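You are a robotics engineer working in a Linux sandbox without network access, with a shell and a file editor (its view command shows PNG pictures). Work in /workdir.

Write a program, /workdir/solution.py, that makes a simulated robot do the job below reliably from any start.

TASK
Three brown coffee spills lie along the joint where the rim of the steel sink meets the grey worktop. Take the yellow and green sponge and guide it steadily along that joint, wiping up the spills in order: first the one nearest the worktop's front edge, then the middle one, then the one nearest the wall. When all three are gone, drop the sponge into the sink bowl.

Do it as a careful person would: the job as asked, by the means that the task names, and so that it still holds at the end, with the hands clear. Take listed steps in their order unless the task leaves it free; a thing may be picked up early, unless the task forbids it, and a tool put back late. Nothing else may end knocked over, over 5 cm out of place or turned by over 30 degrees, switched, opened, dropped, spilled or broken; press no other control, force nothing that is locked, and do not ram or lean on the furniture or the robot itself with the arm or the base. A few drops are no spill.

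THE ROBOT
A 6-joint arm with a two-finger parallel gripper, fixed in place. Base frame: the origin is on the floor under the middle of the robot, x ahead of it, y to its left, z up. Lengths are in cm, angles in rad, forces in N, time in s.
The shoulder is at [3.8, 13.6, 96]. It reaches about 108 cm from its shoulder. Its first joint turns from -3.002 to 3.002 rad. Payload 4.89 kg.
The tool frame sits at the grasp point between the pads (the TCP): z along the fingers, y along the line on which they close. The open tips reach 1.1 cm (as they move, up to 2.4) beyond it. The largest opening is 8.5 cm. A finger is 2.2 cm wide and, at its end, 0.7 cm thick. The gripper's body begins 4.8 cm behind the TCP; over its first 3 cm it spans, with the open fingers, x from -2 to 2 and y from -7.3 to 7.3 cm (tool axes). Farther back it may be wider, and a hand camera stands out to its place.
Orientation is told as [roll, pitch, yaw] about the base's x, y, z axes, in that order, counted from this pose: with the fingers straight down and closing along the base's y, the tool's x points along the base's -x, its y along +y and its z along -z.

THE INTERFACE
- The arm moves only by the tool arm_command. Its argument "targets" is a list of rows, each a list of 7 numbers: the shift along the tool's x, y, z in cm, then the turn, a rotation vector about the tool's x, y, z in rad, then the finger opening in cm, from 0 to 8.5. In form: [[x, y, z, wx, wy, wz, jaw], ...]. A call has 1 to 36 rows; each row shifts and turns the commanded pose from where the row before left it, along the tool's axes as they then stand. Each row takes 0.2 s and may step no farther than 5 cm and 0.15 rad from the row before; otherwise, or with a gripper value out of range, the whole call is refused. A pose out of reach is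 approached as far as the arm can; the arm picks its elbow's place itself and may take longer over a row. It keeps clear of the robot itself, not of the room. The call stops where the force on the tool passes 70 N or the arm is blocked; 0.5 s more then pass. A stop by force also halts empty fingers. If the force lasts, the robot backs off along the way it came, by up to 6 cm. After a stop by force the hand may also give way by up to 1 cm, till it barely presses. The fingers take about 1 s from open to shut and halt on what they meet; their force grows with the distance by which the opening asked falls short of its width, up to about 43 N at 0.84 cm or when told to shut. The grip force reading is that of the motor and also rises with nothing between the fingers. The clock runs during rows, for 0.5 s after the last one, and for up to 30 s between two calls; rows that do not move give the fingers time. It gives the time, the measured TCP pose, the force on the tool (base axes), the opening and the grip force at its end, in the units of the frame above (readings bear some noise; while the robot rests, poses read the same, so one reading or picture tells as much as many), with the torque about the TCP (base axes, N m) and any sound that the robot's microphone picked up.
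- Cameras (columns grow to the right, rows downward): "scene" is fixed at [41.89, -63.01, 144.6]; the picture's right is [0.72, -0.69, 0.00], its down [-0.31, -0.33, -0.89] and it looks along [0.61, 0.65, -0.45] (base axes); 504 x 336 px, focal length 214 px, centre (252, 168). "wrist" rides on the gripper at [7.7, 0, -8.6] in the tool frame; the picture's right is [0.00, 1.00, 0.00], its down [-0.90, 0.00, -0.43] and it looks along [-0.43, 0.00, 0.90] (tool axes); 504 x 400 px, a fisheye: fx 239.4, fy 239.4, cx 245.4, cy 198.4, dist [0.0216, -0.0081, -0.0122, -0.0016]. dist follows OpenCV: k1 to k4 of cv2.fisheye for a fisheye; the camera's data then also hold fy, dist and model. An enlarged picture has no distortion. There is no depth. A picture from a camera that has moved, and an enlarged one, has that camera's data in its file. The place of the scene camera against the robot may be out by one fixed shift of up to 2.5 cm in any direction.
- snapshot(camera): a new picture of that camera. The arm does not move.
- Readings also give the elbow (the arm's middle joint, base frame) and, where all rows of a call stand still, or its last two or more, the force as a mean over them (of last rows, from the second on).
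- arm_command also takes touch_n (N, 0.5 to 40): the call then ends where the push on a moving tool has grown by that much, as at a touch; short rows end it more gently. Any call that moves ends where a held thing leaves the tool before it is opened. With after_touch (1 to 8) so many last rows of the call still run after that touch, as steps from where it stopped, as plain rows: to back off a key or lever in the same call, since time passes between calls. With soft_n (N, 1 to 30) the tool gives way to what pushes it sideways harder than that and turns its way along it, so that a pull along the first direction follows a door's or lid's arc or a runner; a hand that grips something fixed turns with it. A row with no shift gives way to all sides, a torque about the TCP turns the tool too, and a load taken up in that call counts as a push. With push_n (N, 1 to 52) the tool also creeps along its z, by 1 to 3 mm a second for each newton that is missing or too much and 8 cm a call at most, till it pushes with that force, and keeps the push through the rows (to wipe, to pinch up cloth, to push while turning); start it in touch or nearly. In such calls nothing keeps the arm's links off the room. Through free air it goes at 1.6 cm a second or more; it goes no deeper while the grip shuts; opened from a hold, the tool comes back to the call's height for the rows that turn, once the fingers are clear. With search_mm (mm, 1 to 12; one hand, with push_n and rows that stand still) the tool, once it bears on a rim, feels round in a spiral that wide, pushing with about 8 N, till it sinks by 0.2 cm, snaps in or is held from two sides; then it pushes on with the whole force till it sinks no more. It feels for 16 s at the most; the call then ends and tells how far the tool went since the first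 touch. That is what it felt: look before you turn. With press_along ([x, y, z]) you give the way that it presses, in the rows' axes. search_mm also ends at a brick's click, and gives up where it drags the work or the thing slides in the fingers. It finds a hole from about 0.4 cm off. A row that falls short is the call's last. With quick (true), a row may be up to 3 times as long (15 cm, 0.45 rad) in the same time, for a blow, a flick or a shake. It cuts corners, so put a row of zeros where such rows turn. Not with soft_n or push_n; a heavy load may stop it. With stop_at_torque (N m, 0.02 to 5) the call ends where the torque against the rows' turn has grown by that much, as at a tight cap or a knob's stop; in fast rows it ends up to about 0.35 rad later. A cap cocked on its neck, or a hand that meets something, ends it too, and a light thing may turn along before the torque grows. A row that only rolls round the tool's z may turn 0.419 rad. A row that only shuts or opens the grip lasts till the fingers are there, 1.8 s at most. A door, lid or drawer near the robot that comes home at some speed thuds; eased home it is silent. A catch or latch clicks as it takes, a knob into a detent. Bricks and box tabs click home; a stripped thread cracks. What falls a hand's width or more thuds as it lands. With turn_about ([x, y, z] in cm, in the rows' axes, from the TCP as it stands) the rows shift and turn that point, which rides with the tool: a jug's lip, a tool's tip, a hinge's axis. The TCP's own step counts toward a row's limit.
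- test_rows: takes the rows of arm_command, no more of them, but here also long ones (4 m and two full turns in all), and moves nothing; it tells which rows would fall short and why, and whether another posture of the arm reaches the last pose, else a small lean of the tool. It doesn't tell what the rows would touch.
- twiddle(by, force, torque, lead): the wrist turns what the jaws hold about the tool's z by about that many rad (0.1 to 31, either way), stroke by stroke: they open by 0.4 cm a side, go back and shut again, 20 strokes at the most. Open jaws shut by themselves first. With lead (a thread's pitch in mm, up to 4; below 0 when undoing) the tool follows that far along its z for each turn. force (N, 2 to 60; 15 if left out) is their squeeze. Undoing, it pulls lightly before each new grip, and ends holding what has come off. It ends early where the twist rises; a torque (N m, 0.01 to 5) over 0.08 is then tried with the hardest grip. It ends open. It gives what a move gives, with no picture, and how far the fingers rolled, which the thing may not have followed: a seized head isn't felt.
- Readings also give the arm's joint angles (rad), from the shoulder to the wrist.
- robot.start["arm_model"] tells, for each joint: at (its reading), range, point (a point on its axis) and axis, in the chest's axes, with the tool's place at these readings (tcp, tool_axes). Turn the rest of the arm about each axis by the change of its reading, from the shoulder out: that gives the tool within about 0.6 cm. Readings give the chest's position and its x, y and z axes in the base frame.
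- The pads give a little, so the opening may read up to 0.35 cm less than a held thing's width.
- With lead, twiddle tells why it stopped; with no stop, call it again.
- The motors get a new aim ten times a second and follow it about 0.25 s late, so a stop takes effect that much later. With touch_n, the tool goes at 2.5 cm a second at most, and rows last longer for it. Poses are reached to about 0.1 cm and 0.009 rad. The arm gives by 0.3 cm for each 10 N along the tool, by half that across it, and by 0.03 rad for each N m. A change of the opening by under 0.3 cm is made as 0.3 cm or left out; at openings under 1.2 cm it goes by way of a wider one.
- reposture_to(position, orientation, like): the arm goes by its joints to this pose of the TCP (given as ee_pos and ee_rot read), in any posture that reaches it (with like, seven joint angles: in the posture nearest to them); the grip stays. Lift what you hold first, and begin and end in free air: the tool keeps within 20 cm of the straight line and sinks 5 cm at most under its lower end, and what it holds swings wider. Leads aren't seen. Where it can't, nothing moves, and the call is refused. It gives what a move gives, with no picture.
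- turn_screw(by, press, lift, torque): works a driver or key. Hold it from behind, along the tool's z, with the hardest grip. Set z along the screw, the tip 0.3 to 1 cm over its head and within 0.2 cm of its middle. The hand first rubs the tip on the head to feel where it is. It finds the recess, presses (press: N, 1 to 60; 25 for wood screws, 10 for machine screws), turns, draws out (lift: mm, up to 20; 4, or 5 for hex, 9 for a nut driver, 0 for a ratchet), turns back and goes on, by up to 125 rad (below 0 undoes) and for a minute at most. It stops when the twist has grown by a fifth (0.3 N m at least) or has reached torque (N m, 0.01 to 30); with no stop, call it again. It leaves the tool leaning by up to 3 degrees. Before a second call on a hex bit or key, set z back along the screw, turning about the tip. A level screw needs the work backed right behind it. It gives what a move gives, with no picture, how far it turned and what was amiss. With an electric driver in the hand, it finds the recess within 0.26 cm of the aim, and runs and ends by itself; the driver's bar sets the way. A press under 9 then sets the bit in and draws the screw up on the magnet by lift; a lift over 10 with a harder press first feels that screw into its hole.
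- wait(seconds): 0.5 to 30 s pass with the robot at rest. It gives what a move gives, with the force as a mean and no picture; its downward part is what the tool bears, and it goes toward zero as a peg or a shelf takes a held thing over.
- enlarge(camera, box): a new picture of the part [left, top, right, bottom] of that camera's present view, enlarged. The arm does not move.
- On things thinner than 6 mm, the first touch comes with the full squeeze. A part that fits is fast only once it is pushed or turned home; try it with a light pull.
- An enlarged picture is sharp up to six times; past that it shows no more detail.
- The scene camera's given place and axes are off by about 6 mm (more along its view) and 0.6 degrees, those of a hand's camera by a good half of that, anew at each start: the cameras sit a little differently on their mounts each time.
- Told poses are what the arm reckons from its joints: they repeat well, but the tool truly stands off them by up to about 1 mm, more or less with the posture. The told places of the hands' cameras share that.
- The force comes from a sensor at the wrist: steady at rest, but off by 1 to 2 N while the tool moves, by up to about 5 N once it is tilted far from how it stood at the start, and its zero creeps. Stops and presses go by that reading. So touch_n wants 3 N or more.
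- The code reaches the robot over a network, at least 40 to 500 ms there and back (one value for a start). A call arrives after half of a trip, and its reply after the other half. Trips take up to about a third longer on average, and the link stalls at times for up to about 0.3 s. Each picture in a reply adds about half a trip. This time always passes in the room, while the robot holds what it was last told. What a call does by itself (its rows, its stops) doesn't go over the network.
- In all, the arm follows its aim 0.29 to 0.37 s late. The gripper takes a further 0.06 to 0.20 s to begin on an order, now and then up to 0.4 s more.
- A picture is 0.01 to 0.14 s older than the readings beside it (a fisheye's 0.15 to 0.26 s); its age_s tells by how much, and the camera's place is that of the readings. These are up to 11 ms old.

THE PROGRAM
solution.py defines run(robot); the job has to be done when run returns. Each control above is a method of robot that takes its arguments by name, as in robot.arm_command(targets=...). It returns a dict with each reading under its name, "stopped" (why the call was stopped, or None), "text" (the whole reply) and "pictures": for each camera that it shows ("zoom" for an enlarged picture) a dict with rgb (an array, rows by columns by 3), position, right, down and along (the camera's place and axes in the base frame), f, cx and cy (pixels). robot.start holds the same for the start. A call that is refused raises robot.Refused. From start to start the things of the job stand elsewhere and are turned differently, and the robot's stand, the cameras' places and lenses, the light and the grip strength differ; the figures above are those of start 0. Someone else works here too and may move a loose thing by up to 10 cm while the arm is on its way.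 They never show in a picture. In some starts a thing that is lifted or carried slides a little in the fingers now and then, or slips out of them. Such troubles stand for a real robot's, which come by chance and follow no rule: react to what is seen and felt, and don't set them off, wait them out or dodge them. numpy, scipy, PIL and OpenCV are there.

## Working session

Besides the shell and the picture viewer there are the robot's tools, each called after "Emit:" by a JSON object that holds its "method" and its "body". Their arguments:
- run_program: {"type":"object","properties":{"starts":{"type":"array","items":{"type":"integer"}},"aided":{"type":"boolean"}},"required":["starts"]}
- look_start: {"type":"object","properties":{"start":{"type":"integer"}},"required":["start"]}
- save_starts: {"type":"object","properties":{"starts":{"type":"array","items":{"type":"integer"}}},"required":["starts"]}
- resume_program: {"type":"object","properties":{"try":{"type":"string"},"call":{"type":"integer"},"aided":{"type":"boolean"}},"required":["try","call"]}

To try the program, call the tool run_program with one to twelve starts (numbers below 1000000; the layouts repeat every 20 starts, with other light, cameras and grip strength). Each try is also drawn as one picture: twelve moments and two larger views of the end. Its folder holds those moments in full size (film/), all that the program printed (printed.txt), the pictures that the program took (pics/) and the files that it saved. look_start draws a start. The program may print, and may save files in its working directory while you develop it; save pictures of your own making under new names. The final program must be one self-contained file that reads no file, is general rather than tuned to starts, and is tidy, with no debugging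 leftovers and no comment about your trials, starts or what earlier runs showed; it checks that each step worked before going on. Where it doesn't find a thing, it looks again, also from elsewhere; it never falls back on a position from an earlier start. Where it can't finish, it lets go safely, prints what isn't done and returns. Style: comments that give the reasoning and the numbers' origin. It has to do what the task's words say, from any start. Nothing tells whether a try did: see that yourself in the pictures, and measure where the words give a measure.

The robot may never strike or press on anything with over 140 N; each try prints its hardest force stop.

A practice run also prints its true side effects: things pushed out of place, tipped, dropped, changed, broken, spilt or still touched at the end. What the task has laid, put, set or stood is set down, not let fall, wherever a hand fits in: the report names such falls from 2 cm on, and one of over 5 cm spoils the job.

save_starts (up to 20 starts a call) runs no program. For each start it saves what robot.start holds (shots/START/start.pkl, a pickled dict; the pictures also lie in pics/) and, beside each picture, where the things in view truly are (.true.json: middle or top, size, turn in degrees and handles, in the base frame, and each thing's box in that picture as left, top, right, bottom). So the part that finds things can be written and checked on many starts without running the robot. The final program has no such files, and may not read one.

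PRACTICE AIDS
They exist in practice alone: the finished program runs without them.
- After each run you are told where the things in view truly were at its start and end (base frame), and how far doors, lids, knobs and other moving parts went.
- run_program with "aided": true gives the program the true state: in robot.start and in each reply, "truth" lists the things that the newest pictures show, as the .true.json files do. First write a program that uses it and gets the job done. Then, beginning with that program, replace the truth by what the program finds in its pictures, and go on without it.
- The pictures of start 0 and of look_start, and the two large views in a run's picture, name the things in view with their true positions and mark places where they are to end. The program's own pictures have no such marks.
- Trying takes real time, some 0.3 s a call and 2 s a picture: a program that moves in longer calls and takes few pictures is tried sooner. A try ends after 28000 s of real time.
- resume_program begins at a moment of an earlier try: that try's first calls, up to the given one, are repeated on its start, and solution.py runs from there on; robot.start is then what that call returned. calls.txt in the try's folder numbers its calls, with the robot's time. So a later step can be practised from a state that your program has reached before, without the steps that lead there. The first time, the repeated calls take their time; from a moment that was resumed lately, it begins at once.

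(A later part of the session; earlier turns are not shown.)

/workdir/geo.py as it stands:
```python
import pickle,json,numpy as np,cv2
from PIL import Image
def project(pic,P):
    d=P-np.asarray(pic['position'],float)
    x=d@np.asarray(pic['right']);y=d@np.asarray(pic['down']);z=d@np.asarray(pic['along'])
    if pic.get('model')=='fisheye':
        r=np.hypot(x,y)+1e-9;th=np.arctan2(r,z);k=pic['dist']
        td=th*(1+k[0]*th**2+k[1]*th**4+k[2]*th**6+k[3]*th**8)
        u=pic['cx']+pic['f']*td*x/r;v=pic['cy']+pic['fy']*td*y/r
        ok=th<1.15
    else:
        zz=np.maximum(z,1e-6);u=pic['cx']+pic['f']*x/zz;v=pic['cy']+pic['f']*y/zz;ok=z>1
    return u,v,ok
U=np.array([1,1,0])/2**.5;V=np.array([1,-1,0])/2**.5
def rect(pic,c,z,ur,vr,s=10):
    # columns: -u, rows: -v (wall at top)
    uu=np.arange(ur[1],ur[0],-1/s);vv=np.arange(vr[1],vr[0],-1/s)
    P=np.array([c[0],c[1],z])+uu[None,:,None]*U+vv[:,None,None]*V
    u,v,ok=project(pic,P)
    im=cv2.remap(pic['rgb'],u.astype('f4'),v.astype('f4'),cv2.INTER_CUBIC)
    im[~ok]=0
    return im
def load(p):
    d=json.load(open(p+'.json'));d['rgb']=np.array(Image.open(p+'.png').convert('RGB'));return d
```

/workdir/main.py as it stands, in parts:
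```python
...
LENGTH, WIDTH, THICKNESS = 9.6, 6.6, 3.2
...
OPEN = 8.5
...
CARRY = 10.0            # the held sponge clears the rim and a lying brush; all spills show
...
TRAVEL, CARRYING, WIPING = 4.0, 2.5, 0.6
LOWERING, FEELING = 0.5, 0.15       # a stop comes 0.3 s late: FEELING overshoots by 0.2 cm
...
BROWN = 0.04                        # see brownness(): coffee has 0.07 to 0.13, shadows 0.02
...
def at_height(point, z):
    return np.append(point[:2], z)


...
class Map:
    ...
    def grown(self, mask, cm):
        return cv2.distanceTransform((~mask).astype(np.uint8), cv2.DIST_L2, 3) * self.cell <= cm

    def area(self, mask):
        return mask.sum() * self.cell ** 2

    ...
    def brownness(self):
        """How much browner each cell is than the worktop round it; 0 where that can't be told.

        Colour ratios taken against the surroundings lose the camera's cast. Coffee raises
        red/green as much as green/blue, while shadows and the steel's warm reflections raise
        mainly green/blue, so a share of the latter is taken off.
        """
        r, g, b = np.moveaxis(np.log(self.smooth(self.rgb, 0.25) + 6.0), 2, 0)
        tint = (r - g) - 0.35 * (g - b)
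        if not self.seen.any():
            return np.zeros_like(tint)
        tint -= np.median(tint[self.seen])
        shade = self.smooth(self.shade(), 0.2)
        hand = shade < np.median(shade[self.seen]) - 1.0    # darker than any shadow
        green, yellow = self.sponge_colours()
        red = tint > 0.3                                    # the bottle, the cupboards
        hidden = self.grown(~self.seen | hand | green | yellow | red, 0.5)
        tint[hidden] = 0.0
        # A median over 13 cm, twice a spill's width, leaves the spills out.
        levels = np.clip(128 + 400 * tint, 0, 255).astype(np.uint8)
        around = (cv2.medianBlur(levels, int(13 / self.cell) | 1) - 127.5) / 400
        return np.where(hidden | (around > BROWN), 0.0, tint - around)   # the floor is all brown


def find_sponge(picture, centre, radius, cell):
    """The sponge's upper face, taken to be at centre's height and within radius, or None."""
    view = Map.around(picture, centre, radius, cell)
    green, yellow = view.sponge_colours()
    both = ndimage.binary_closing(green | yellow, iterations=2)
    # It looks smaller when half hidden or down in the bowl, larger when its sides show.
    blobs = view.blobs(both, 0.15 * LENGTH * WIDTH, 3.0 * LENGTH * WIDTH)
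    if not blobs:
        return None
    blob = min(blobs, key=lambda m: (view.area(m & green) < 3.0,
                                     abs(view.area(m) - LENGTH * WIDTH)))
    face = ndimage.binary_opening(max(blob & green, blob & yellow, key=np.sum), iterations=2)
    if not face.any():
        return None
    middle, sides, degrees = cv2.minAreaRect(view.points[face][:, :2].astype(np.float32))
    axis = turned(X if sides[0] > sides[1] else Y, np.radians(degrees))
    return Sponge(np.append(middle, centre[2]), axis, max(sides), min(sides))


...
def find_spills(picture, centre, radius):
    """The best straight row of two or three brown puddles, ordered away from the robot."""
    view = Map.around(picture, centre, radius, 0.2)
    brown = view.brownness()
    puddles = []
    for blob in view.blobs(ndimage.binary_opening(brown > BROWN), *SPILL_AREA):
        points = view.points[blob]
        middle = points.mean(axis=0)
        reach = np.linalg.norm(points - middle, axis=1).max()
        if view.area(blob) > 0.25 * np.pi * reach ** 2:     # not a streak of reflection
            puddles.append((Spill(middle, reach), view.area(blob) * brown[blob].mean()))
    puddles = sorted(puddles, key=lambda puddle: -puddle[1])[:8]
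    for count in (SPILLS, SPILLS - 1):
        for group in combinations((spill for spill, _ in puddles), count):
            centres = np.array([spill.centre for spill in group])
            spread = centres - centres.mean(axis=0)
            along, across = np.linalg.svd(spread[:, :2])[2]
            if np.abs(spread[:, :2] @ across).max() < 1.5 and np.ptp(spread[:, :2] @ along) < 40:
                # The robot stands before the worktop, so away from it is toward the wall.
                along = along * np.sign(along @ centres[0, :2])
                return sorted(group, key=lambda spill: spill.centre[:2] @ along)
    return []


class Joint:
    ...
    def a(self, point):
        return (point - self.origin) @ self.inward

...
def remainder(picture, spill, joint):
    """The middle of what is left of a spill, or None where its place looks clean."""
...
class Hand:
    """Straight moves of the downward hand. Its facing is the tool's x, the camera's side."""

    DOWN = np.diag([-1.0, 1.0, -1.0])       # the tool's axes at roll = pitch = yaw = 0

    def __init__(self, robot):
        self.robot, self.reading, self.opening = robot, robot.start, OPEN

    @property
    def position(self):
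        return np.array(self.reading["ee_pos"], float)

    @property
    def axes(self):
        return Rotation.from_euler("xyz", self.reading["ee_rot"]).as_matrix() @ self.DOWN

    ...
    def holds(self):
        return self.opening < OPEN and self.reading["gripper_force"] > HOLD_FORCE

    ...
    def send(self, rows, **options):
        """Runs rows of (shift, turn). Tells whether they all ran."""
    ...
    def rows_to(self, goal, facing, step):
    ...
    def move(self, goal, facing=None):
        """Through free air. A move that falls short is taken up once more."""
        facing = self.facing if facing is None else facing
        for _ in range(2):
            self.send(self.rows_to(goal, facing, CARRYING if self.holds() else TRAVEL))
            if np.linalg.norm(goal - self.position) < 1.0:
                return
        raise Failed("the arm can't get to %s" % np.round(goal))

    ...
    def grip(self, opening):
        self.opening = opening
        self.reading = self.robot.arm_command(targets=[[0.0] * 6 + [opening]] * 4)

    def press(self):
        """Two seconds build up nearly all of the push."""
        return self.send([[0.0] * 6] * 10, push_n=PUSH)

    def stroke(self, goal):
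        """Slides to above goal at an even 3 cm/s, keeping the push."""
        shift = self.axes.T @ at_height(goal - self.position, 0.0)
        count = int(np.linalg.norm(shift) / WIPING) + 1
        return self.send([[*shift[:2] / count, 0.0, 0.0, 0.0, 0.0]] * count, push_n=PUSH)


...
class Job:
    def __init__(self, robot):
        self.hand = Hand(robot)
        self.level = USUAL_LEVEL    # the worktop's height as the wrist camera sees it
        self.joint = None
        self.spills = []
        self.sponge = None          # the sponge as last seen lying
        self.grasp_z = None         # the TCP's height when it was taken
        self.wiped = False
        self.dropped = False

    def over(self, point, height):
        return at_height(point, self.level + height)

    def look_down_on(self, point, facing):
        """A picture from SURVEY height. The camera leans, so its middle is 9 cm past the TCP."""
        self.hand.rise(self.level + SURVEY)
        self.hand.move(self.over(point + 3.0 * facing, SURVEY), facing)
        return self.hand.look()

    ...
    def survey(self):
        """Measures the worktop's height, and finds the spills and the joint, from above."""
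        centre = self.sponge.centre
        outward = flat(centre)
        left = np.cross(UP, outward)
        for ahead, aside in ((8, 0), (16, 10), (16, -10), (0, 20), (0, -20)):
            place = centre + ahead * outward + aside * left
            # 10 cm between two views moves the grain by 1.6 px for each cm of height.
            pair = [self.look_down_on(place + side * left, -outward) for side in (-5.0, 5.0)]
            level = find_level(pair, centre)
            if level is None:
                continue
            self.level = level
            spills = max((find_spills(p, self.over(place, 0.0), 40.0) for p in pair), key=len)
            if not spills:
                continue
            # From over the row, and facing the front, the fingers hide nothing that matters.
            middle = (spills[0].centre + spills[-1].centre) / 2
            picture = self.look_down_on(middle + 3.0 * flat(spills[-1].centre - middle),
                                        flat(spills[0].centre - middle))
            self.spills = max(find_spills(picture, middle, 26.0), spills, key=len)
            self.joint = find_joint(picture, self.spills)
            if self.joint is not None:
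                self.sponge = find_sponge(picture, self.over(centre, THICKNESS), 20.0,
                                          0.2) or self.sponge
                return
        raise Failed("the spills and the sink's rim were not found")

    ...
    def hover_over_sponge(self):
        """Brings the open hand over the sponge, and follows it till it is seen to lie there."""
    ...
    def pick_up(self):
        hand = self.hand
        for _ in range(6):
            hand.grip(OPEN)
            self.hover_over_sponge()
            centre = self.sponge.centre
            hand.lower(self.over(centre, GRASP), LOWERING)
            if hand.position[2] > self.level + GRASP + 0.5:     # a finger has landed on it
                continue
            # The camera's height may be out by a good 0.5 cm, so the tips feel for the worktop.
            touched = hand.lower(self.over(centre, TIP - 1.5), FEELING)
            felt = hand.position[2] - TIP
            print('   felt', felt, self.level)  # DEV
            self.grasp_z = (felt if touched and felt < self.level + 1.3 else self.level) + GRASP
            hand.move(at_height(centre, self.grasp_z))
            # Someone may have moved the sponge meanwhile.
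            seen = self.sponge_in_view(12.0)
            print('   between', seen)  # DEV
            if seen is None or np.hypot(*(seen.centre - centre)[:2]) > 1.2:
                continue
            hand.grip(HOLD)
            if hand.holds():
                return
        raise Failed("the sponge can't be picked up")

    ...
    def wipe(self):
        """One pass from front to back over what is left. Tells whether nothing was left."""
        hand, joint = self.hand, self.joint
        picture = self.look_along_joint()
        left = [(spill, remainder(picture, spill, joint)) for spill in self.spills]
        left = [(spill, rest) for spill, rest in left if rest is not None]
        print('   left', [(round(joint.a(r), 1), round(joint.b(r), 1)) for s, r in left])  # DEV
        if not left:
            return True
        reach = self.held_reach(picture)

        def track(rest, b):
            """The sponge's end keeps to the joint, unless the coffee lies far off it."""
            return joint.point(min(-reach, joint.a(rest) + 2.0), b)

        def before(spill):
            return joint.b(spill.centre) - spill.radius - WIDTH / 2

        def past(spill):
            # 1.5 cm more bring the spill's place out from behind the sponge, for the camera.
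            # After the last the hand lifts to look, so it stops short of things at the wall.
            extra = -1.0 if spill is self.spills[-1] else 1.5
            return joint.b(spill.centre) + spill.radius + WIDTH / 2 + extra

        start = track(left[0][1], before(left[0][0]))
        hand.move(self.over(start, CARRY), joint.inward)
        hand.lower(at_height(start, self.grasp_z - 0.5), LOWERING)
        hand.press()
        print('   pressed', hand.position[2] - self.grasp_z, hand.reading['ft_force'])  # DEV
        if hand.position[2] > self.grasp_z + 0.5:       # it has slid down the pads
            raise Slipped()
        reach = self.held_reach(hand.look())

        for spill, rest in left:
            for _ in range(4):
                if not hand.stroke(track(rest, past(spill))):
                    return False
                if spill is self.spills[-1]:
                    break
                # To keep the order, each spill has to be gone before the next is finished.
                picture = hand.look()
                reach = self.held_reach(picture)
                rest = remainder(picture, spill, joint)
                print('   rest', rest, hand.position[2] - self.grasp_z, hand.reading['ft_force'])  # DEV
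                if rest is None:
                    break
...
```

```bash
cd /workdir; python - <<'E'
s=open('main.py').read()
def rep(a,b,n=1):
    global s
    assert s.count(a)==n,(a,s.count(a))
    s=s.replace(a,b)
rep("round it; 0 where that can't be told.","round it; NaN where it is hidden.")
rep("return np.zeros_like(tint)","return np.full_like(tint, np.nan)")
rep("""        return np.where(hidden | (around > BROWN), 0.0, tint - around)   # the floor is all brown
""","""        floor = around > BROWN                              # brown all over
        return np.where(hidden | floor, np.nan, tint - around)
""")
rep("""        if view.area(blob) > 0.25 * np.pi * reach ** 2:     # not a streak of reflection
""","""        # A puddle is roundish and has clean worktop about it, unlike a label or a strip of floor.
        ring = view.grown(blob, 1.6) & ~view.grown(blob, 0.8)
        if view.area(blob) > 0.25 * np.pi * reach ** 2 and np.mean(brown[ring] < BROWN) > 0.6:
""")
rep("np.ptp(spread[:, :2] @ along) < 40","np.ptp(spread[:, :2] @ along) < 35")
rep("0.15 * LENGTH * WIDTH","0.1 * LENGTH * WIDTH")
rep("""        \"\"\"Through free air. A move that falls short is taken up once more.\"\"\"
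        facing = self.facing if facing is None else facing
        for _ in range(2):
            self.send(self.rows_to(goal, facing, CARRYING if self.holds() else TRAVEL))
""","""        \"\"\"Through free air. A move that falls short is taken up once more.\"\"\"
        facing = self.facing if facing is None else facing
        for _ in range(2):
            # Pictures are up to 0.26 s old: two still rows keep the next from showing the move.
            rows = self.rows_to(goal, facing, CARRYING if self.holds() else TRAVEL)
            self.send(rows + [self.STILL] * 2)
""")
rep("""at roll = pitch = yaw = 0
""","""at roll = pitch = yaw = 0
    STILL = [0.0] * 6
""")
rep("[[0.0] * 6 + [opening]] * 4","[self.STILL + [opening]] * 4")
rep("[[0.0] * 6] * 10","[self.STILL] * 10")
rep("""            # 10 cm between two views moves the grain by 1.6 px for each cm of height.
            pair = [self.look_down_on(place + side * left, -outward) for side in (-5.0, 5.0)]
""","""            # With 16 cm between two views, 1 mm of error in the hand's place is 2.4 mm of height.
            pair = [self.look_down_on(place + side * left, -outward) for side in (-8.0, 8.0)]
""")
rep("""        for _ in range(6):
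            hand.grip(OPEN)
            self.hover_over_sponge()
            centre = self.sponge.centre
""","""        # A finger has 1 cm of room; later goes allow for a camera that is out by more.
        for nudge in (0.0, 0.0, 0.6, -0.6, 0.0, 0.0):
            hand.grip(OPEN)
            self.hover_over_sponge()
            centre = self.sponge.centre + nudge * hand.axes[:, 1]
""")
rep("TIP - 1.5), FEELING","TIP - 2.0), FEELING")
rep("felt < self.level + 1.3","felt < self.level + 1.6")
rep("np.hypot(*(seen.centre - centre)[:2]) > 1.2","np.hypot(*(seen.centre - self.sponge.centre)[:2]) > 1.2")
rep("""        self.wiped = False
""","""        self.passed = 0             # how many of the spills the sponge has been led over
        self.wiped = False
""")
rep("""        left = [(spill, remainder(picture, spill, joint)) for spill in self.spills]
        left = [(spill, rest) for spill, rest in left if rest is not None]
""","""        rests = [remainder(picture, spill, joint) for spill in self.spills[:self.passed]]
        rests += [spill.centre for spill in self.spills[self.passed:]]
        left = [(i, rest) for i, rest in enumerate(rests) if rest is not None]
""")
rep("""        start = track(left[0][1], before(left[0][0]))
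        hand.move(self.over(start, CARRY), joint.inward)
""","""        start = track(left[0][1], before(self.spills[left[0][0]]))
        hand.move(at_height(start, self.grasp_z + 3.0), joint.inward)
""")
rep("""        for spill, rest in left:
            for _ in range(4):
                if not hand.stroke(track(rest, past(spill))):
                    return False
""","""        for i, rest in left:
            spill = self.spills[i]
            for _ in range(4):
                if not hand.stroke(track(rest, past(spill))):
                    return False
                self.passed = max(self.passed, i + 1)
""")
open('main.py','w').write(s)
E
python t1.py | tail -n +21 | grep -v "sp 4" | cut -c1-130 | awk '/level/||/None/||/rem/||/^    [137] /' | head -60
cat > build.py <<'E'
# dev build: prints go to log.txt, only the last word is printed
s=open('main.py').read()
s+='''

import builtins as _b
np.set_printoptions(precision=2,suppress=True,legacy='1.25')
_f=open('log.txt','w')
def print(*a):
    _b.print(*a,file=_f,flush=True)
    if not str(a[0]).startswith('  '): _b.print(*a)
_run=run
def run(robot):
    ac=robot.arm_command
    class P:
        def __getattr__(s,k): return getattr(robot,k)
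        def arm_command(s,**k):
            l=ac(**k)
            print('      t',l['t'],l['ee_pos'],'yaw',l['ee_rot'][2],'F',l['ft_force'],'gap',l['finger_gap'],l['gripper_force'],l['stopped'] and l['stopped'][:110],[x for x in l['text'].split('\\n') if 'sound' in x or 'heard' in x])
            return l
    _run(P())
'''
import sys
if len(sys.argv)>1: s+=open(sys.argv[1]).read()
open('solution.py','w').write(s)
E
python build.py
```

```text
20 level 91.1 0.24
    1 [([-31.3, -17.3], 2.6), ([-31.5, -6.0], 3.0), ([-31.3, 5.1], 3.7)] ([-27.2, -21.8], -0.1, 1)
    3 [([-31.7, -17.7], 2.5), ([-31.7, -6.3], 3.0), ([-31.7, 4.7], 3.8)] ([-27.6, -21.9], 0.4, 1)
    7 [([-31.1, -18.4], 2.8), ([-31.1, -6.6], 3.1), ([-30.9, 4.5], 3.8)] ([-26.7, -22.9], -0.1, 1)
    rem [[True, True, True], [False, True, True], [False, False, True], [False, False, False]] false 0
21 level 89.8 0.23
    1 [([-30.9, -17.2], 2.6), ([-31.2, -6.0], 2.8), ([-31.1, 5.0], 3.5)] ([-26.9, -21.8], -0.4, 1)
    3 [([-31.4, -17.3], 2.6), ([-31.4, -6.1], 2.9), ([-31.4, 4.9], 3.7)] ([-27.3, -21.7], 0.1, 1)
    7 [([-31.6, -18.2], 2.7), ([-31.5, -6.5], 3.0), ([-31.3, 4.6], 3.8)] ([-27.2, -22.7], 0.1, 1)
    rem [[True, True, True], [False, True, True], [False, False, True], [False, False, False]] false 0
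22 level 89.9 0.23
    1 [([-30.6, -17.5], 2.6), ([-30.8, -6.2], 3.2), ([-30.7, 4.8], 3.7)] ([-26.5, -22.0], -0.4, 1)
    3 [([-30.8, -17.6], 2.5), ([-30.9, -6.3], 3.1), ([-30.9, 4.8], 3.7)] ([-26.6, -22.0], -0.1, 1)
    7 [([-31.2, -17.6], 2.8), ([-31.2, -5.9], 3.2), ([-31.1, 5.3], 3.9)] ([-26.8, -22.2], -0.3, 1)
    rem [[True, True, True], [False, True, True], [False, False, True], [False, False, False]] false 0
23 level 90.3 0.24
    1 [([-31.1, -17.3], 2.4), ([-31.3, -6.1], 2.9), ([-31.2, 4.7], 3.5)] ([-27.1, -21.8], -0.0, 1)
    3 [([-31.3, -17.5], 2.4), ([-31.3, -6.2], 3.0), ([-31.2, 4.7], 3.7)] ([-27.2, -21.8], 0.1, 1)
    7 [([-31.4, -17.8], 4.1), ([-31.3, -6.4], 3.1), ([-31.1, 4.5], 3.7)] ([-27.1, -22.2], 0.3, 1)
    rem [[True, True, True], [False, True, True], [False, False, True], [False, False, False]] false 0
24 level 91.3 0.23
    1 [([-31.0, -17.4], 2.5), ([-31.1, -6.4], 2.9), ([-31.0, 4.4], 3.5)] ([-27.1, -21.9], -0.1, 1)
    3 [([-31.0, -17.4], 2.5), ([-31.1, -6.3], 3.0), ([-31.0, 4.5], 3.6)] ([-27.0, -21.6], 0.1, 1)
    7 [([-31.3, -17.3], 2.6), ([-31.3, -6.1], 2.9), ([-31.1, 4.5], 3.6)] ([-27.1, -21.6], -0.0, 1)
    rem [[True, True, True], [False, True, True], [False, False, True], [False, False, False]] false 0
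25 level 91.2 0.22
    1 [([-31.3, -17.6], 2.5), ([-31.5, -6.6], 2.9), ([-31.4, 4.1], 3.5)] ([-27.4, -22.0], -0.2, 1)
    3 [([-31.2, -17.5], 2.5), ([-31.2, -6.6], 3.0), ([-31.2, 4.2], 3.6)] ([-27.2, -21.7], -0.1, 1)
    7 [([-31.1, -17.2], 2.6), ([-31.1, -6.3], 2.9), ([-31.0, 4.2], 3.5)] ([-27.0, -21.5], -0.1, 1)
    rem [[True, True, True], [False, True, True], [False, False, True], [False, False, False]] false 0
26 level 90.8 0.23
    1 [([-30.7, -17.5], 2.5), ([-30.9, -6.3], 3.0), ([-30.8, 4.6], 3.6)] ([-26.7, -22.0], -0.3, 1)
    3 [([-31.0, -17.5], 2.5), ([-31.1, -6.3], 3.0), ([-31.0, 4.6], 3.7)] ([-26.9, -22.0], -0.0, 1)
    7 [([-31.5, -17.6], 4.2), ([-31.3, -6.0], 3.0), ([-31.1, 5.0], 3.8)] ([-27.1, -21.9], 0.3, 1)
    rem [[True, True, True], [False, True, True], [False, False, True], [False, False, False]] false 0
27 level 90.6 0.23
    1 [([-30.9, -17.1], 2.5), ([-31.2, -6.1], 3.0), ([-31.1, 5.0], 3.6)] ([-26.9, -21.7], -0.2, 1)
    3 [([-31.2, -17.4], 2.4), ([-31.3, -6.2], 3.2), ([-31.3, 4.8], 3.8)] ([-27.0, -21.7], -0.2, 1)
    7 [([-31.3, -17.7], 2.6), ([-31.3, -6.2], 3.1), ([-31.3, 4.7], 3.7)] ([-27.0, -22.2], -0.4, 1)
    rem [[True, True, True], [False, True, True], [False, False, True], [False, False, False]] false 0
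28 level 91.2 0.23
    1 [([-31.6, -17.8], 3.9), ([-31.7, -6.5], 3.9), ([-31.6, 4.1], 3.4)] ([-27.5, -22.1], -0.4, 1)
    3 [([-31.6, -17.9], 3.9), ([-31.6, -6.6], 3.7), ([-31.5, 4.1], 3.7)] ([-27.5, -21.9], 0.3, 1)
    7 [([-31.2, -17.6], 4.1), ([-31.1, -6.5], 3.0), ([-30.9, 4.0], 3.5)] ([-26.9, -21.9], -0.2, 1)
    rem [[True, True, True], [False, True, True], [False, False, True], [False, False, False]] false 0
29 level 91.2 0.24
    1 [([-31.2, -17.4], 2.6), ([-31.3, -6.4], 3.0), ([-31.0, 4.4], 3.5)] ([-27.3, -21.9], 0.5, 1)
    3 [([-31.4, -17.3], 2.4), ([-31.3, -6.3], 3.1), ([-31.2, 4.6], 3.7)] ([-27.3, -21.6], 1.0, 1)
    7 [([-31.4, -17.5], 4.2), ([-31.2, -6.3], 3.0), ([-31.0, 4.3], 3.6)] ([-27.2, -21.8], 0.7, 1)
    rem [[True, True, True], [False, True, True], [False, False, True], [False, False, False]] false 0
```

Emit:
{"method": "run_program", "body": {"starts": [30,31,32,33,34,35,36,37]}}

```text
start 30: the program ran to its end; ended at 84 s after 41 calls; force stops 0; side effects: none; picture: runs/005_start30/film.png
truly, at the start (base frame, cm): sponge middle [46.5, -25.6, 92.6]; sink bowl middle [90.2, -8.0, 75.2], turned -135.0 degrees; dish brush middle [29.1, -39.9, 93.0], turned -147.0 degrees
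truly, at the end (base frame, cm): sponge middle [78.6, -12.2, 75.6]; sink bowl middle [90.2, -8.0, 75.2], turned -135.0 degrees; tap spout middle [101.2, -19.0, 118.2], turned to 0.0 degrees (shut 0.0, open 60.0); washing-up liquid middle [75.8, -49.8, 102.2], turned -147.0 degrees
truly, parts that move: tap spout turns from 0 (shut) to 60 (open) degrees: 0 at the start, 0 to 0 on the way, 0 at the end; tap lever turns from 0 (shut) to 40 (open) degrees: 0 at the start, 0 to 0 on the way, 0 at the end; right sink unit sink cupboard door turns from 0 (shut) to 94 (open) degrees: 0 at the start, 0 to 0 on the way, 0 at the end
Done: the three spills are wiped up and the sponge lies in the bowl.

start 31: the program ran to its end; ended at 93 s after 40 calls; force stops 0; side effects: none; picture: runs/005_start31/film.png
truly, at the start (base frame, cm): sponge middle [45.2, -22.3, 92.6]; sink bowl middle [86.7, -4.4, 75.2], turned -135.0 degrees; dish brush middle [25.6, -36.4, 93.0], turned -147.0 degrees; dish rack middle [41.1, -63.3, 97.3], turned -147.0 degrees; washing-up liquid middle [72.2, -46.3, 102.2], turned -147.0 degrees
truly, at the end (base frame, cm): sponge middle [75.5, -7.5, 75.6]; sink bowl middle [86.7, -4.4, 75.2], turned -135.0 degrees; tap spout middle [97.7, -15.4, 118.2], turned to 0.0 degrees (shut 0.0, open 60.0); washing-up liquid middle [72.2, -46.3, 102.2], turned -147.0 degrees
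truly, parts that move: tap spout turns from 0 (shut) to 60 (open) degrees: 0 at the start, 0 to 0 on the way, 0 at the end; tap lever turns from 0 (shut) to 40 (open) degrees: 0 at the start, 0 to 0 on the way, 0 at the end; right sink unit sink cupboard door turns from 0 (shut) to 94 (open) degrees: 0 at the start, 0 to 0 on the way, 0 at the end
Done: the three spills are wiped up and the sponge lies in the bowl.

start 32: the program ran to its end; ended at 84 s after 40 calls; force stops 0; side effects: none; picture: runs/005_start32/film.png
truly, at the start (base frame, cm): sponge middle [50.8, -28.4, 92.6]; sink bowl middle [93.8, -11.5, 75.2], turned -135.0 degrees; dish brush middle [32.6, -43.5, 93.0], turned -147.0 degrees
truly, at the end (base frame, cm): sponge middle [83.1, -14.6, 75.6]; sink bowl middle [93.8, -11.5, 75.2], turned -135.0 degrees; tap spout middle [104.8, -22.5, 118.2], turned to 0.0 degrees (shut 0.0, open 60.0); washing-up liquid middle [79.3, -53.3, 102.2], turned -147.0 degrees
truly, parts that move: tap spout turns from 0 (shut) to 60 (open) degrees: 0 at the start, 0 to 0 on the way, 0 at the end; tap lever turns from 0 (shut) to 40 (open) degrees: 0 at the start, 0 to 0 on the way, 0 at the end; right sink unit sink cupboard door turns from 0 (shut) to 94 (open) degrees: 0 at the start, 0 to 0 on the way, 0 at the end
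Done: the three spills are wiped up and the sponge lies in the bowl.

start 33: the program ran to its end; ended at 81 s after 41 calls; force stops 0; side effects: none; picture: runs/005_start33/film.png
truly, at the start (base frame, cm): sponge middle [56.2, -18.7, 92.6]; sink bowl middle [97.3, -0.9, 75.2], turned -135.0 degrees; dish brush middle [36.2, -32.9, 93.0], turned -147.0 degrees; washing-up liquid middle [82.8, -42.7, 102.2], turned -147.0 degrees
truly, at the end (base frame, cm): sponge middle [86.2, -3.8, 75.6]; sink bowl middle [97.3, -0.9, 75.2], turned -135.0 degrees; tap spout middle [108.3, -11.9, 118.2], turned to 0.0 degrees (shut 0.0, open 60.0); washing-up liquid middle [82.8, -42.7, 102.2], turned -147.0 degrees
truly, parts that move: tap spout turns from 0 (shut) to 60 (open) degrees: 0 at the start, 0 to 0 on the way, 0 at the end; tap lever turns from 0 (shut) to 40 (open) degrees: 0 at the start, 0 to 0 on the way, 0 at the end
Done: the three spills are wiped up and the sponge lies in the bowl.

start 34: the program ran to its end; ended at 87 s after 41 calls; force stops 0; side effects: none; picture: runs/005_start34/film.png
truly, at the start (base frame, cm): sponge middle [51.3, -23.4, 92.6]; sink bowl middle [93.8, -4.4, 75.2], turned -135.0 degrees
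truly, at the end (base frame, cm): sponge middle [81.6, -9.5, 75.6]; sink bowl middle [93.8, -4.4, 75.2], turned -135.0 degrees; tap spout middle [104.8, -15.4, 118.2], turned to 0.0 degrees (shut 0.0, open 60.0); washing-up liquid middle [79.3, -46.3, 102.2], turned -147.0 degrees
truly, parts that move: tap spout turns from 0 (shut) to 60 (open) degrees: 0 at the start, 0 to 0 on the way, 0 at the end; tap lever turns from 0 (shut) to 40 (open) degrees: 0 at the start, 0 to 0 on the way, 0 at the end
Done: the three spills are wiped up and the sponge lies in the bowl.

start 35: the program ran to its end; ended at 87 s after 40 calls; force stops 0; side effects: none; picture: runs/005_start35/film.png
truly, at the start (base frame, cm): sponge middle [55.4, -16.2, 92.6]; sink bowl middle [97.3, -0.9, 75.2], turned -135.0 degrees
truly, at the end (base frame, cm): sponge middle [84.8, -5.7, 75.6]; sink bowl middle [97.3, -0.9, 75.2], turned -135.0 degrees; tap spout middle [108.3, -11.9, 118.2], turned to 0.0 degrees (shut 0.0, open 60.0); washing-up liquid middle [82.8, -42.7, 102.2], turned -147.0 degrees
truly, parts that move: tap spout turns from 0 (shut) to 60 (open) degrees: 0 at the start, 0 to 0 on the way, 0 at the end; tap lever turns from 0 (shut) to 40 (open) degrees: 0 at the start, 0 to 0 on the way, 0 at the end
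Done: the three spills are wiped up and the sponge lies in the bowl.

start 36: the program ran to its end; ended at 85 s after 40 calls; force stops 0; side effects: none; picture: runs/005_start36/film.png
truly, at the start (base frame, cm): sponge middle [51.3, -23.1, 92.6]; sink bowl middle [93.8, -4.5, 75.2], turned -135.0 degrees; dish brush middle [32.6, -36.4, 93.0], turned -147.0 degrees
truly, at the end (base frame, cm): sponge middle [82.8, -7.9, 75.6]; sink bowl middle [93.8, -4.5, 75.2], turned -135.0 degrees; tap spout middle [104.8, -15.5, 118.2], turned to 0.0 degrees (shut 0.0, open 60.0); washing-up liquid middle [79.3, -46.3, 102.2], turned -147.0 degrees
truly, parts that move: tap spout turns from 0 (shut) to 60 (open) degrees: 0 at the start, 0 to 0 on the way, 0 at the end; tap lever turns from 0 (shut) to 40 (open) degrees: 0 at the start, 0 to 0 on the way, 0 at the end
Done: the three spills are wiped up and the sponge lies in the bowl.

start 37: the program ran to its end; ended at 81 s after 41 calls; force stops 0; side effects: none; picture: runs/005_start37/film.png
truly, at the start (base frame, cm): sponge middle [50.3, -22.7, 92.6]; sink bowl middle [93.8, -4.4, 75.2], turned -135.0 degrees
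truly, at the end (base frame, cm): sponge middle [81.3, -7.9, 75.6]; sink bowl middle [93.8, -4.4, 75.2], turned -135.0 degrees; tap spout middle [104.8, -15.4, 118.2], turned to 0.0 degrees (shut 0.0, open 60.0); washing-up liquid middle [79.3, -46.3, 102.2], turned -147.0 degrees
truly, parts that move: tap spout turns from 0 (shut) to 60 (open) degrees: 0 at the start, 0 to 0 on the way, 0 at the end; tap lever turns from 0 (shut) to 40 (open) degrees: 0 at the start, 0 to 0 on the way, 0 at the end; right sink unit sink cupboard door turns from 0 (shut) to 94 (open) degrees: 0 at the start, 0 to 0 on the way, 0 at the end
Done: the three spills are wiped up and the sponge lies in the bowl.
```

```bash
cd /workdir; cut -c1-170 runs/005_start30/log.txt; for s in 31 32 33 34 35 36 37; do echo == $s; grep -v "^      t" runs/005_start$s/log.txt | grep -v "left\|Done" | sed 's/Sponge(centre=array//; s/axis=array//; s/length=//; s/width=//' | sed -E 's/([0-9]\.[0-9]{2})[0-9]+/\1/g' | tr -s ' ' | tr '\n' '|' | cut -c1-900; echo; done
```

```text
      t 1.4 [34.0, -28.55, 118.97] yaw 0.0 F [-0.1, 0.0, -0.2] gap 8.5 0.0 None []
      t 3.4 [48.32, -34.04, 118.99] yaw -0.48 F [-0.3, 0.2, 0.1] gap 8.5 0.0 None []
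      t 5.8 [55.59, -19.7, 119.0] yaw -0.471 F [0.3, 0.0, 0.3] gap 8.5 0.1 None []
      t 7.8 [55.58, -19.71, 119.54] yaw -0.471 F [0.4, -0.1, -0.2] gap 8.5 0.1 None []
      t 9.6 [63.89, -25.38, 119.62] yaw -0.78 F [-0.5, -0.1, 0.4] gap 8.5 0.1 None []
      t 11.6 [63.9, -25.37, 119.62] yaw -0.78 F [0.0, -0.2, 0.3] gap 8.5 0.0 None []
      t 14.2 [46.9, -25.73, 102.68] yaw -0.745 F [0.2, 0.3, 0.0] gap 8.5 0.1 None []
   hover Sponge(centre=array([ 46.64, -25.62,  93.8 ]), axis=array([-0.74,  0.67,  0.  ]), length=9.29543399810791, width=6.286325931549072)
      t 18.9 [46.63, -25.58, 93.82] yaw -0.745 F [-0.3, 0.0, 0.8] gap 8.5 0.1 None []
      t 22.6 [46.64, -25.56, 92.05] yaw -0.745 F [-0.2, 0.0, 1.0] gap 8.5 0.1 stopped in row 15: the force on the tool changed by as much as was asked; the commanded pose
   felt 90.95 90.6
      t 24.0 [46.64, -25.54, 94.23] yaw -0.745 F [-0.1, 0.2, -0.4] gap 8.5 0.0 None []
   between Sponge(centre=array([ 46.59, -25.54,  93.8 ]), axis=array([-0.74,  0.67,  0.  ]), length=9.303064346313477, width=6.215494632720947)
      t 26.5 [46.66, -25.57, 94.39] yaw -0.745 F [-0.2, 0.1, 3.7] gap 5.04 5.8 None []
      t 29.0 [46.67, -25.58, 100.43] yaw -0.745 F [0.0, -0.2, -0.5] gap 4.79 5.1 None []
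      t 32.8 [58.44, -30.99, 100.63] yaw -2.349 F [0.1, 0.2, 0.0] gap 4.79 4.8 None []
   spills [(-4.2, 4.4, 2.7), (-4.2, 15.6, 2.9), (-4.0, 26.2, 3.6)] [ 55.75 -11.86  90.6 ] [ 0.71 -0.71  0.  ]
      t 34.6 [58.22, -31.04, 100.66] yaw -2.358 F [-0.2, -0.1, -0.3] gap 4.79 4.4 None []
   left [(-4.2, 4.4), (-4.2, 15.6), (-4.0, 26.2)]
   held 5.09 0.0 8.3 5.4
      t 37.6 [51.08, -14.47, 97.21] yaw -2.358 F [-0.1, -0.6, -0.1] gap 4.79 4.4 None []
      t 39.8 [51.1, -14.37, 94.63] yaw -2.358 F [0.4, -0.4, 1.9] gap 4.79 5.4 stopped in row 7: the force on the tool changed by as much as was asked; the commanded pose 
      t 42.6 [51.13, -14.39, 94.25] yaw -2.358 F [-0.1, -0.2, 4.9] gap 5.0 6.1 None []
   pressed 0.0 [-0.1, -0.2, 4.9]
   held 4.88 0.0 9.0 5.9
      t 48.3 [60.67, -23.56, 94.07] yaw -2.358 F [-3.0, 3.0, 6.1] gap 5.0 6.7 None []
   held 4.82 0.01 9.2 5.9
   rest None -0.18000000000000682 [-3.0, 3.0, 6.1]
      t 53.4 [68.73, -31.55, 94.11] yaw -2.358 F [-2.6, 3.0, 5.6] gap 5.0 5.9 None []
   held 4.81 0.0 9.1 5.9
   rest None -0.14000000000000057 [-2.6, 3.0, 5.6]
      t 57.4 [75.11, -37.97, 94.03] yaw -2.358 F [-2.9, 2.7, 6.0] gap 5.0 6.3 None []
      t 59.2 [75.13, -38.03, 100.33] yaw -2.358 F [-0.2, -0.2, -0.7] gap 4.93 4.6 None []
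      t 62.0 [58.27, -31.09, 100.66] yaw -2.349 F [0.3, 0.2, -0.2] gap 4.93 3.9 None []
   left []
      t 65.9 [78.41, -11.78, 100.53] yaw -2.349 F [-0.2, 0.0, 0.1] gap 4.93 4.2 None []
      t 73.9 [78.4, -11.9, 82.51] yaw -2.358 F [0.1, -0.4, 0.1] gap 4.93 4.3 None []
      t 75.5 [78.38, -11.89, 80.61] yaw -2.358 F [-0.3, -0.3, -0.2] gap 4.93 3.5 None []
      t 77.7 [78.38, -11.89, 80.6] yaw -2.358 F [0.0, -0.4, 0.2] gap 8.5 0.1 None []
      t 80.1 [78.36, -11.9, 102.54] yaw -2.358 F [-0.1, -0.7, -0.3] gap 8.5 0.1 None []
      t 81.5 [78.34, -11.82, 102.63] yaw -2.349 F [0.0, -0.3, -0.2] gap 8.5 0.1 None []
   bowl Sponge(centre=array([81.07, -9.5 , 93.8 ]), axis=array([0.71, 0.71, 0.  ]), length=4.454776763916016, width=2.9698526859283447)
      t 84.4 [59.34, -15.37, 119.53] yaw -2.349 F [0.2, 0.0, 0.0] gap 8.5 0.2 None []
Done: the three spills are wiped up and the sponge lies in the bowl.
== 31
 hover ([ 45.13, -21.84, 94.5 ]), ([-0.39, 0.92, 0. ]), 9.19, 6.22)| felt 90.97 91.3| between ([ 45.03, -21.68, 94.5 ]), ([-0.39, 0.92, 0. ]), 9.07, 6.09)| spills [(-4.2, 4.4, 2.5), (-4.2, 15.4, 2.8), (-4.0, 26.0, 3.6)] [52.42 -8.1 91.3 ] [ 0.71 -0.7 0. ]| held 4.88 0.01 9.0 5.7| pressed -0.00 [-0.1, 0.1, 4.4]| held 4.67 0.01 9.4 6.2| held 4.55 0.02 9.8 6.3| rest None -0.15 [-2.6, 4.0, 5.4]| held 4.46 0.01 9.7 6.4| rest None -0.22 [-2.7, 3.1, 6.5]| bowl ([78.06, -5.08, 94.5 ]), ([0.71, 0.71, 0. ]), 4.31, 2.96)|

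== 32
 hover ([ 51.16, -28.49, 94.8 ]), ([0.89, 0.45, 0. ]), 9.30, 6.26)| felt 90.97 91.6| between ([ 51.2 , -28.42, 94.8 ]), ([0.89, 0.45, 0. ]), 9.30, 6.26)| spills [(-4.3, 4.4, 4.2), (-4.2, 15.4, 2.9), (-4.1, 26.0, 3.6)] [ 59.6 -15.38 91.6 ] [ 0.71 -0.7 0. ]| held 4.81 0.01 9.5 5.9| pressed 0.01 [-1.2, -1.3, 5.0]| held 4.54 0.01 10.1 6.5| held 4.46 0.0 10.5 6.7| rest None -0.20 [-3.3, 2.3, 6.6]| held 4.41 0.02 10.4 6.7| rest None -0.17 [-4.1, 1.5, 5.6]| bowl ([ 85.43, -12.32, 94.8 ]), ([0.71, 0.71, 0. ]), 4.38, 2.89)|

== 33
 hover ([ 56.41, -18.74, 94.7 ]), ([0.75, 0.66, 0. ]), 9.22, 6.22)| felt 90.96 91.5| between ([ 56.5 , -18.64, 94.7 ]), ([0.75, 0.66, 0. ]), 9.13, 6.16)| spills [(-4.4, 4.7, 2.9), (-4.2, 15.6, 2.8), (-4.0, 26.1, 3.6)] [62.86 -4.69 91.5 ] [ 0.71 -0.71 0. ]| held 4.81 0.0 9.3 5.8| pressed 0.0 [-0.2, 0.5, 4.5]| held 4.6 0.0 9.8 6.4| held 4.38 0.02 10.2 6.5| rest None -0.20 [-4.0, 2.4, 5.4]| held 4.39 0.03 10.1 6.5| rest None -0.17 [-3.6, 2.6, 5.9]| bowl ([88.5 , -1.65, 94.7 ]), ([0.71, 0.71, 0. ]), 4.38, 2.89)|

== 34
 hover ([ 51.08, -23.44, 94.4 ]), ([0.87, 0.5 , 0. ]), 9.33, 6.28)| felt 90.99 91.2| between ([ 51.19, -23.37, 94.4 ]), ([0.87, 0.5 , 0. ]), 9.22, 6.20)| spills [(-4.4, 4.3, 4.2), (-4.2, 15.4, 2.9), (-4.0, 25.9, 3.6)] [59.19 -8.42 91.2 ] [ 0.71 -0.71 0. ]| held 4.95 0.0 8.8 5.7| pressed 0.05 [0.2, 0.4, 5.0]| held 4.74 0.0 9.4 6.2| held 4.59 0.01 9.8 6.4| rest None -0.18 [-2.9, 3.1, 5.8]| held 4.59 0.01 9.8 6.4| rest None -0.18 [-3.9, 2.2, 6.0]| bowl ([84.14, -6.53, 94.4 ]), ([0.71, 0.71, 0. ]), 4.52, 2.96)|

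== 35
 hover ([ 55.16, -16.29, 94.3 ]), ([0.71, 0.71, 0. ]), 9.26, 6.29)| felt 91.01 91.1| between ([ 55.18, -16.19, 94.3 ]), ([0.69, 0.72, 0. ]), 9.30, 6.18)| spills [(-4.4, 4.3, 4.1), (-4.2, 15.5, 2.8), (-4.0, 26.1, 3.6)] [62.64 -4.9 91.1 ] [ 0.7 -0.71 0. ]| held 4.95 0.0 8.8 5.7| pressed -0.01 [0.0, 0.5, 4.9]| held 4.74 0.0 9.5 6.2| held 4.59 0.01 9.8 6.4| rest None -0.26 [-3.4, 2.6, 6.4]| held 4.58 0.02 9.8 6.4| rest None -0.24 [-3.9, 2.3, 5.9]| bowl ([87.49, -2.87, 94.3 ]), ([0.71, 0.71, 0. ]), 4.52, 2.96)|

== 36
 hover ([ 51.31, -23.12, 94.5 ]), ([0.56, 0.83, 0. ]), 9.28, 6.27)| felt 91.04 91.3| between ([ 51.39, -22.99, 94.5 ]), ([0.56, 0.83, 0. ]), 9.18, 6.11)| spills [(-4.4, 4.5, 4.2), (-4.2, 15.6, 2.9), (-4.0, 26.1, 3.6)] [59.3 -8.23 91.3 ] [ 0.7 -0.71 0. ]| held 5.02 0.0 8.9 5.7| pressed -0.03 [-0.5, 0.2, 5.2]| held 4.74 0.01 9.5 6.3| held 4.52 0.01 9.8 6.4| rest None -0.23 [-3.6, 2.9, 6.0]| held 4.52 0.01 9.8 6.4| rest None -0.26 [-4.0, 2.8, 6.5]| bowl ([84.99, -5.54, 94.5 ]), ([0.71, 0.71, 0. ]), 4.45, 3.04)|

== 37
 hover ([ 50.18, -22.53, 94.8 ]), ([0.75, 0.67, 0. ]), 9.26, 6.27)| felt 90.99 91.6| between ([ 50.29, -22.45, 94.8 ]), ([0.75, 0.66, 0. ]), 9.29, 6.23)| spills [(-4.3, 4.7, 2.9), (-4.2, 15.6, 3.6), (-4.1, 26.1, 3.6)] [59.04 -8.12 91.6 ] [ 0.71 -0.7 0. ]| held 4.88 0.01 9.2 5.9| pressed 0.14 [-0.3, -0.1, 4.8]| held 4.67 0.01 9.9 6.4| held 4.58 0.01 10.2 6.6| rest None -0.04 [-3.7, 2.3, 5.8]| held 4.58 0.01 10.2 6.6| rest None -0.08 [-3.9, 2.3, 5.7]| bowl ([83.87, -5.28, 94.8 ]), ([0.71, 0.71, 0. ]), 4.38, 2.96)|
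```

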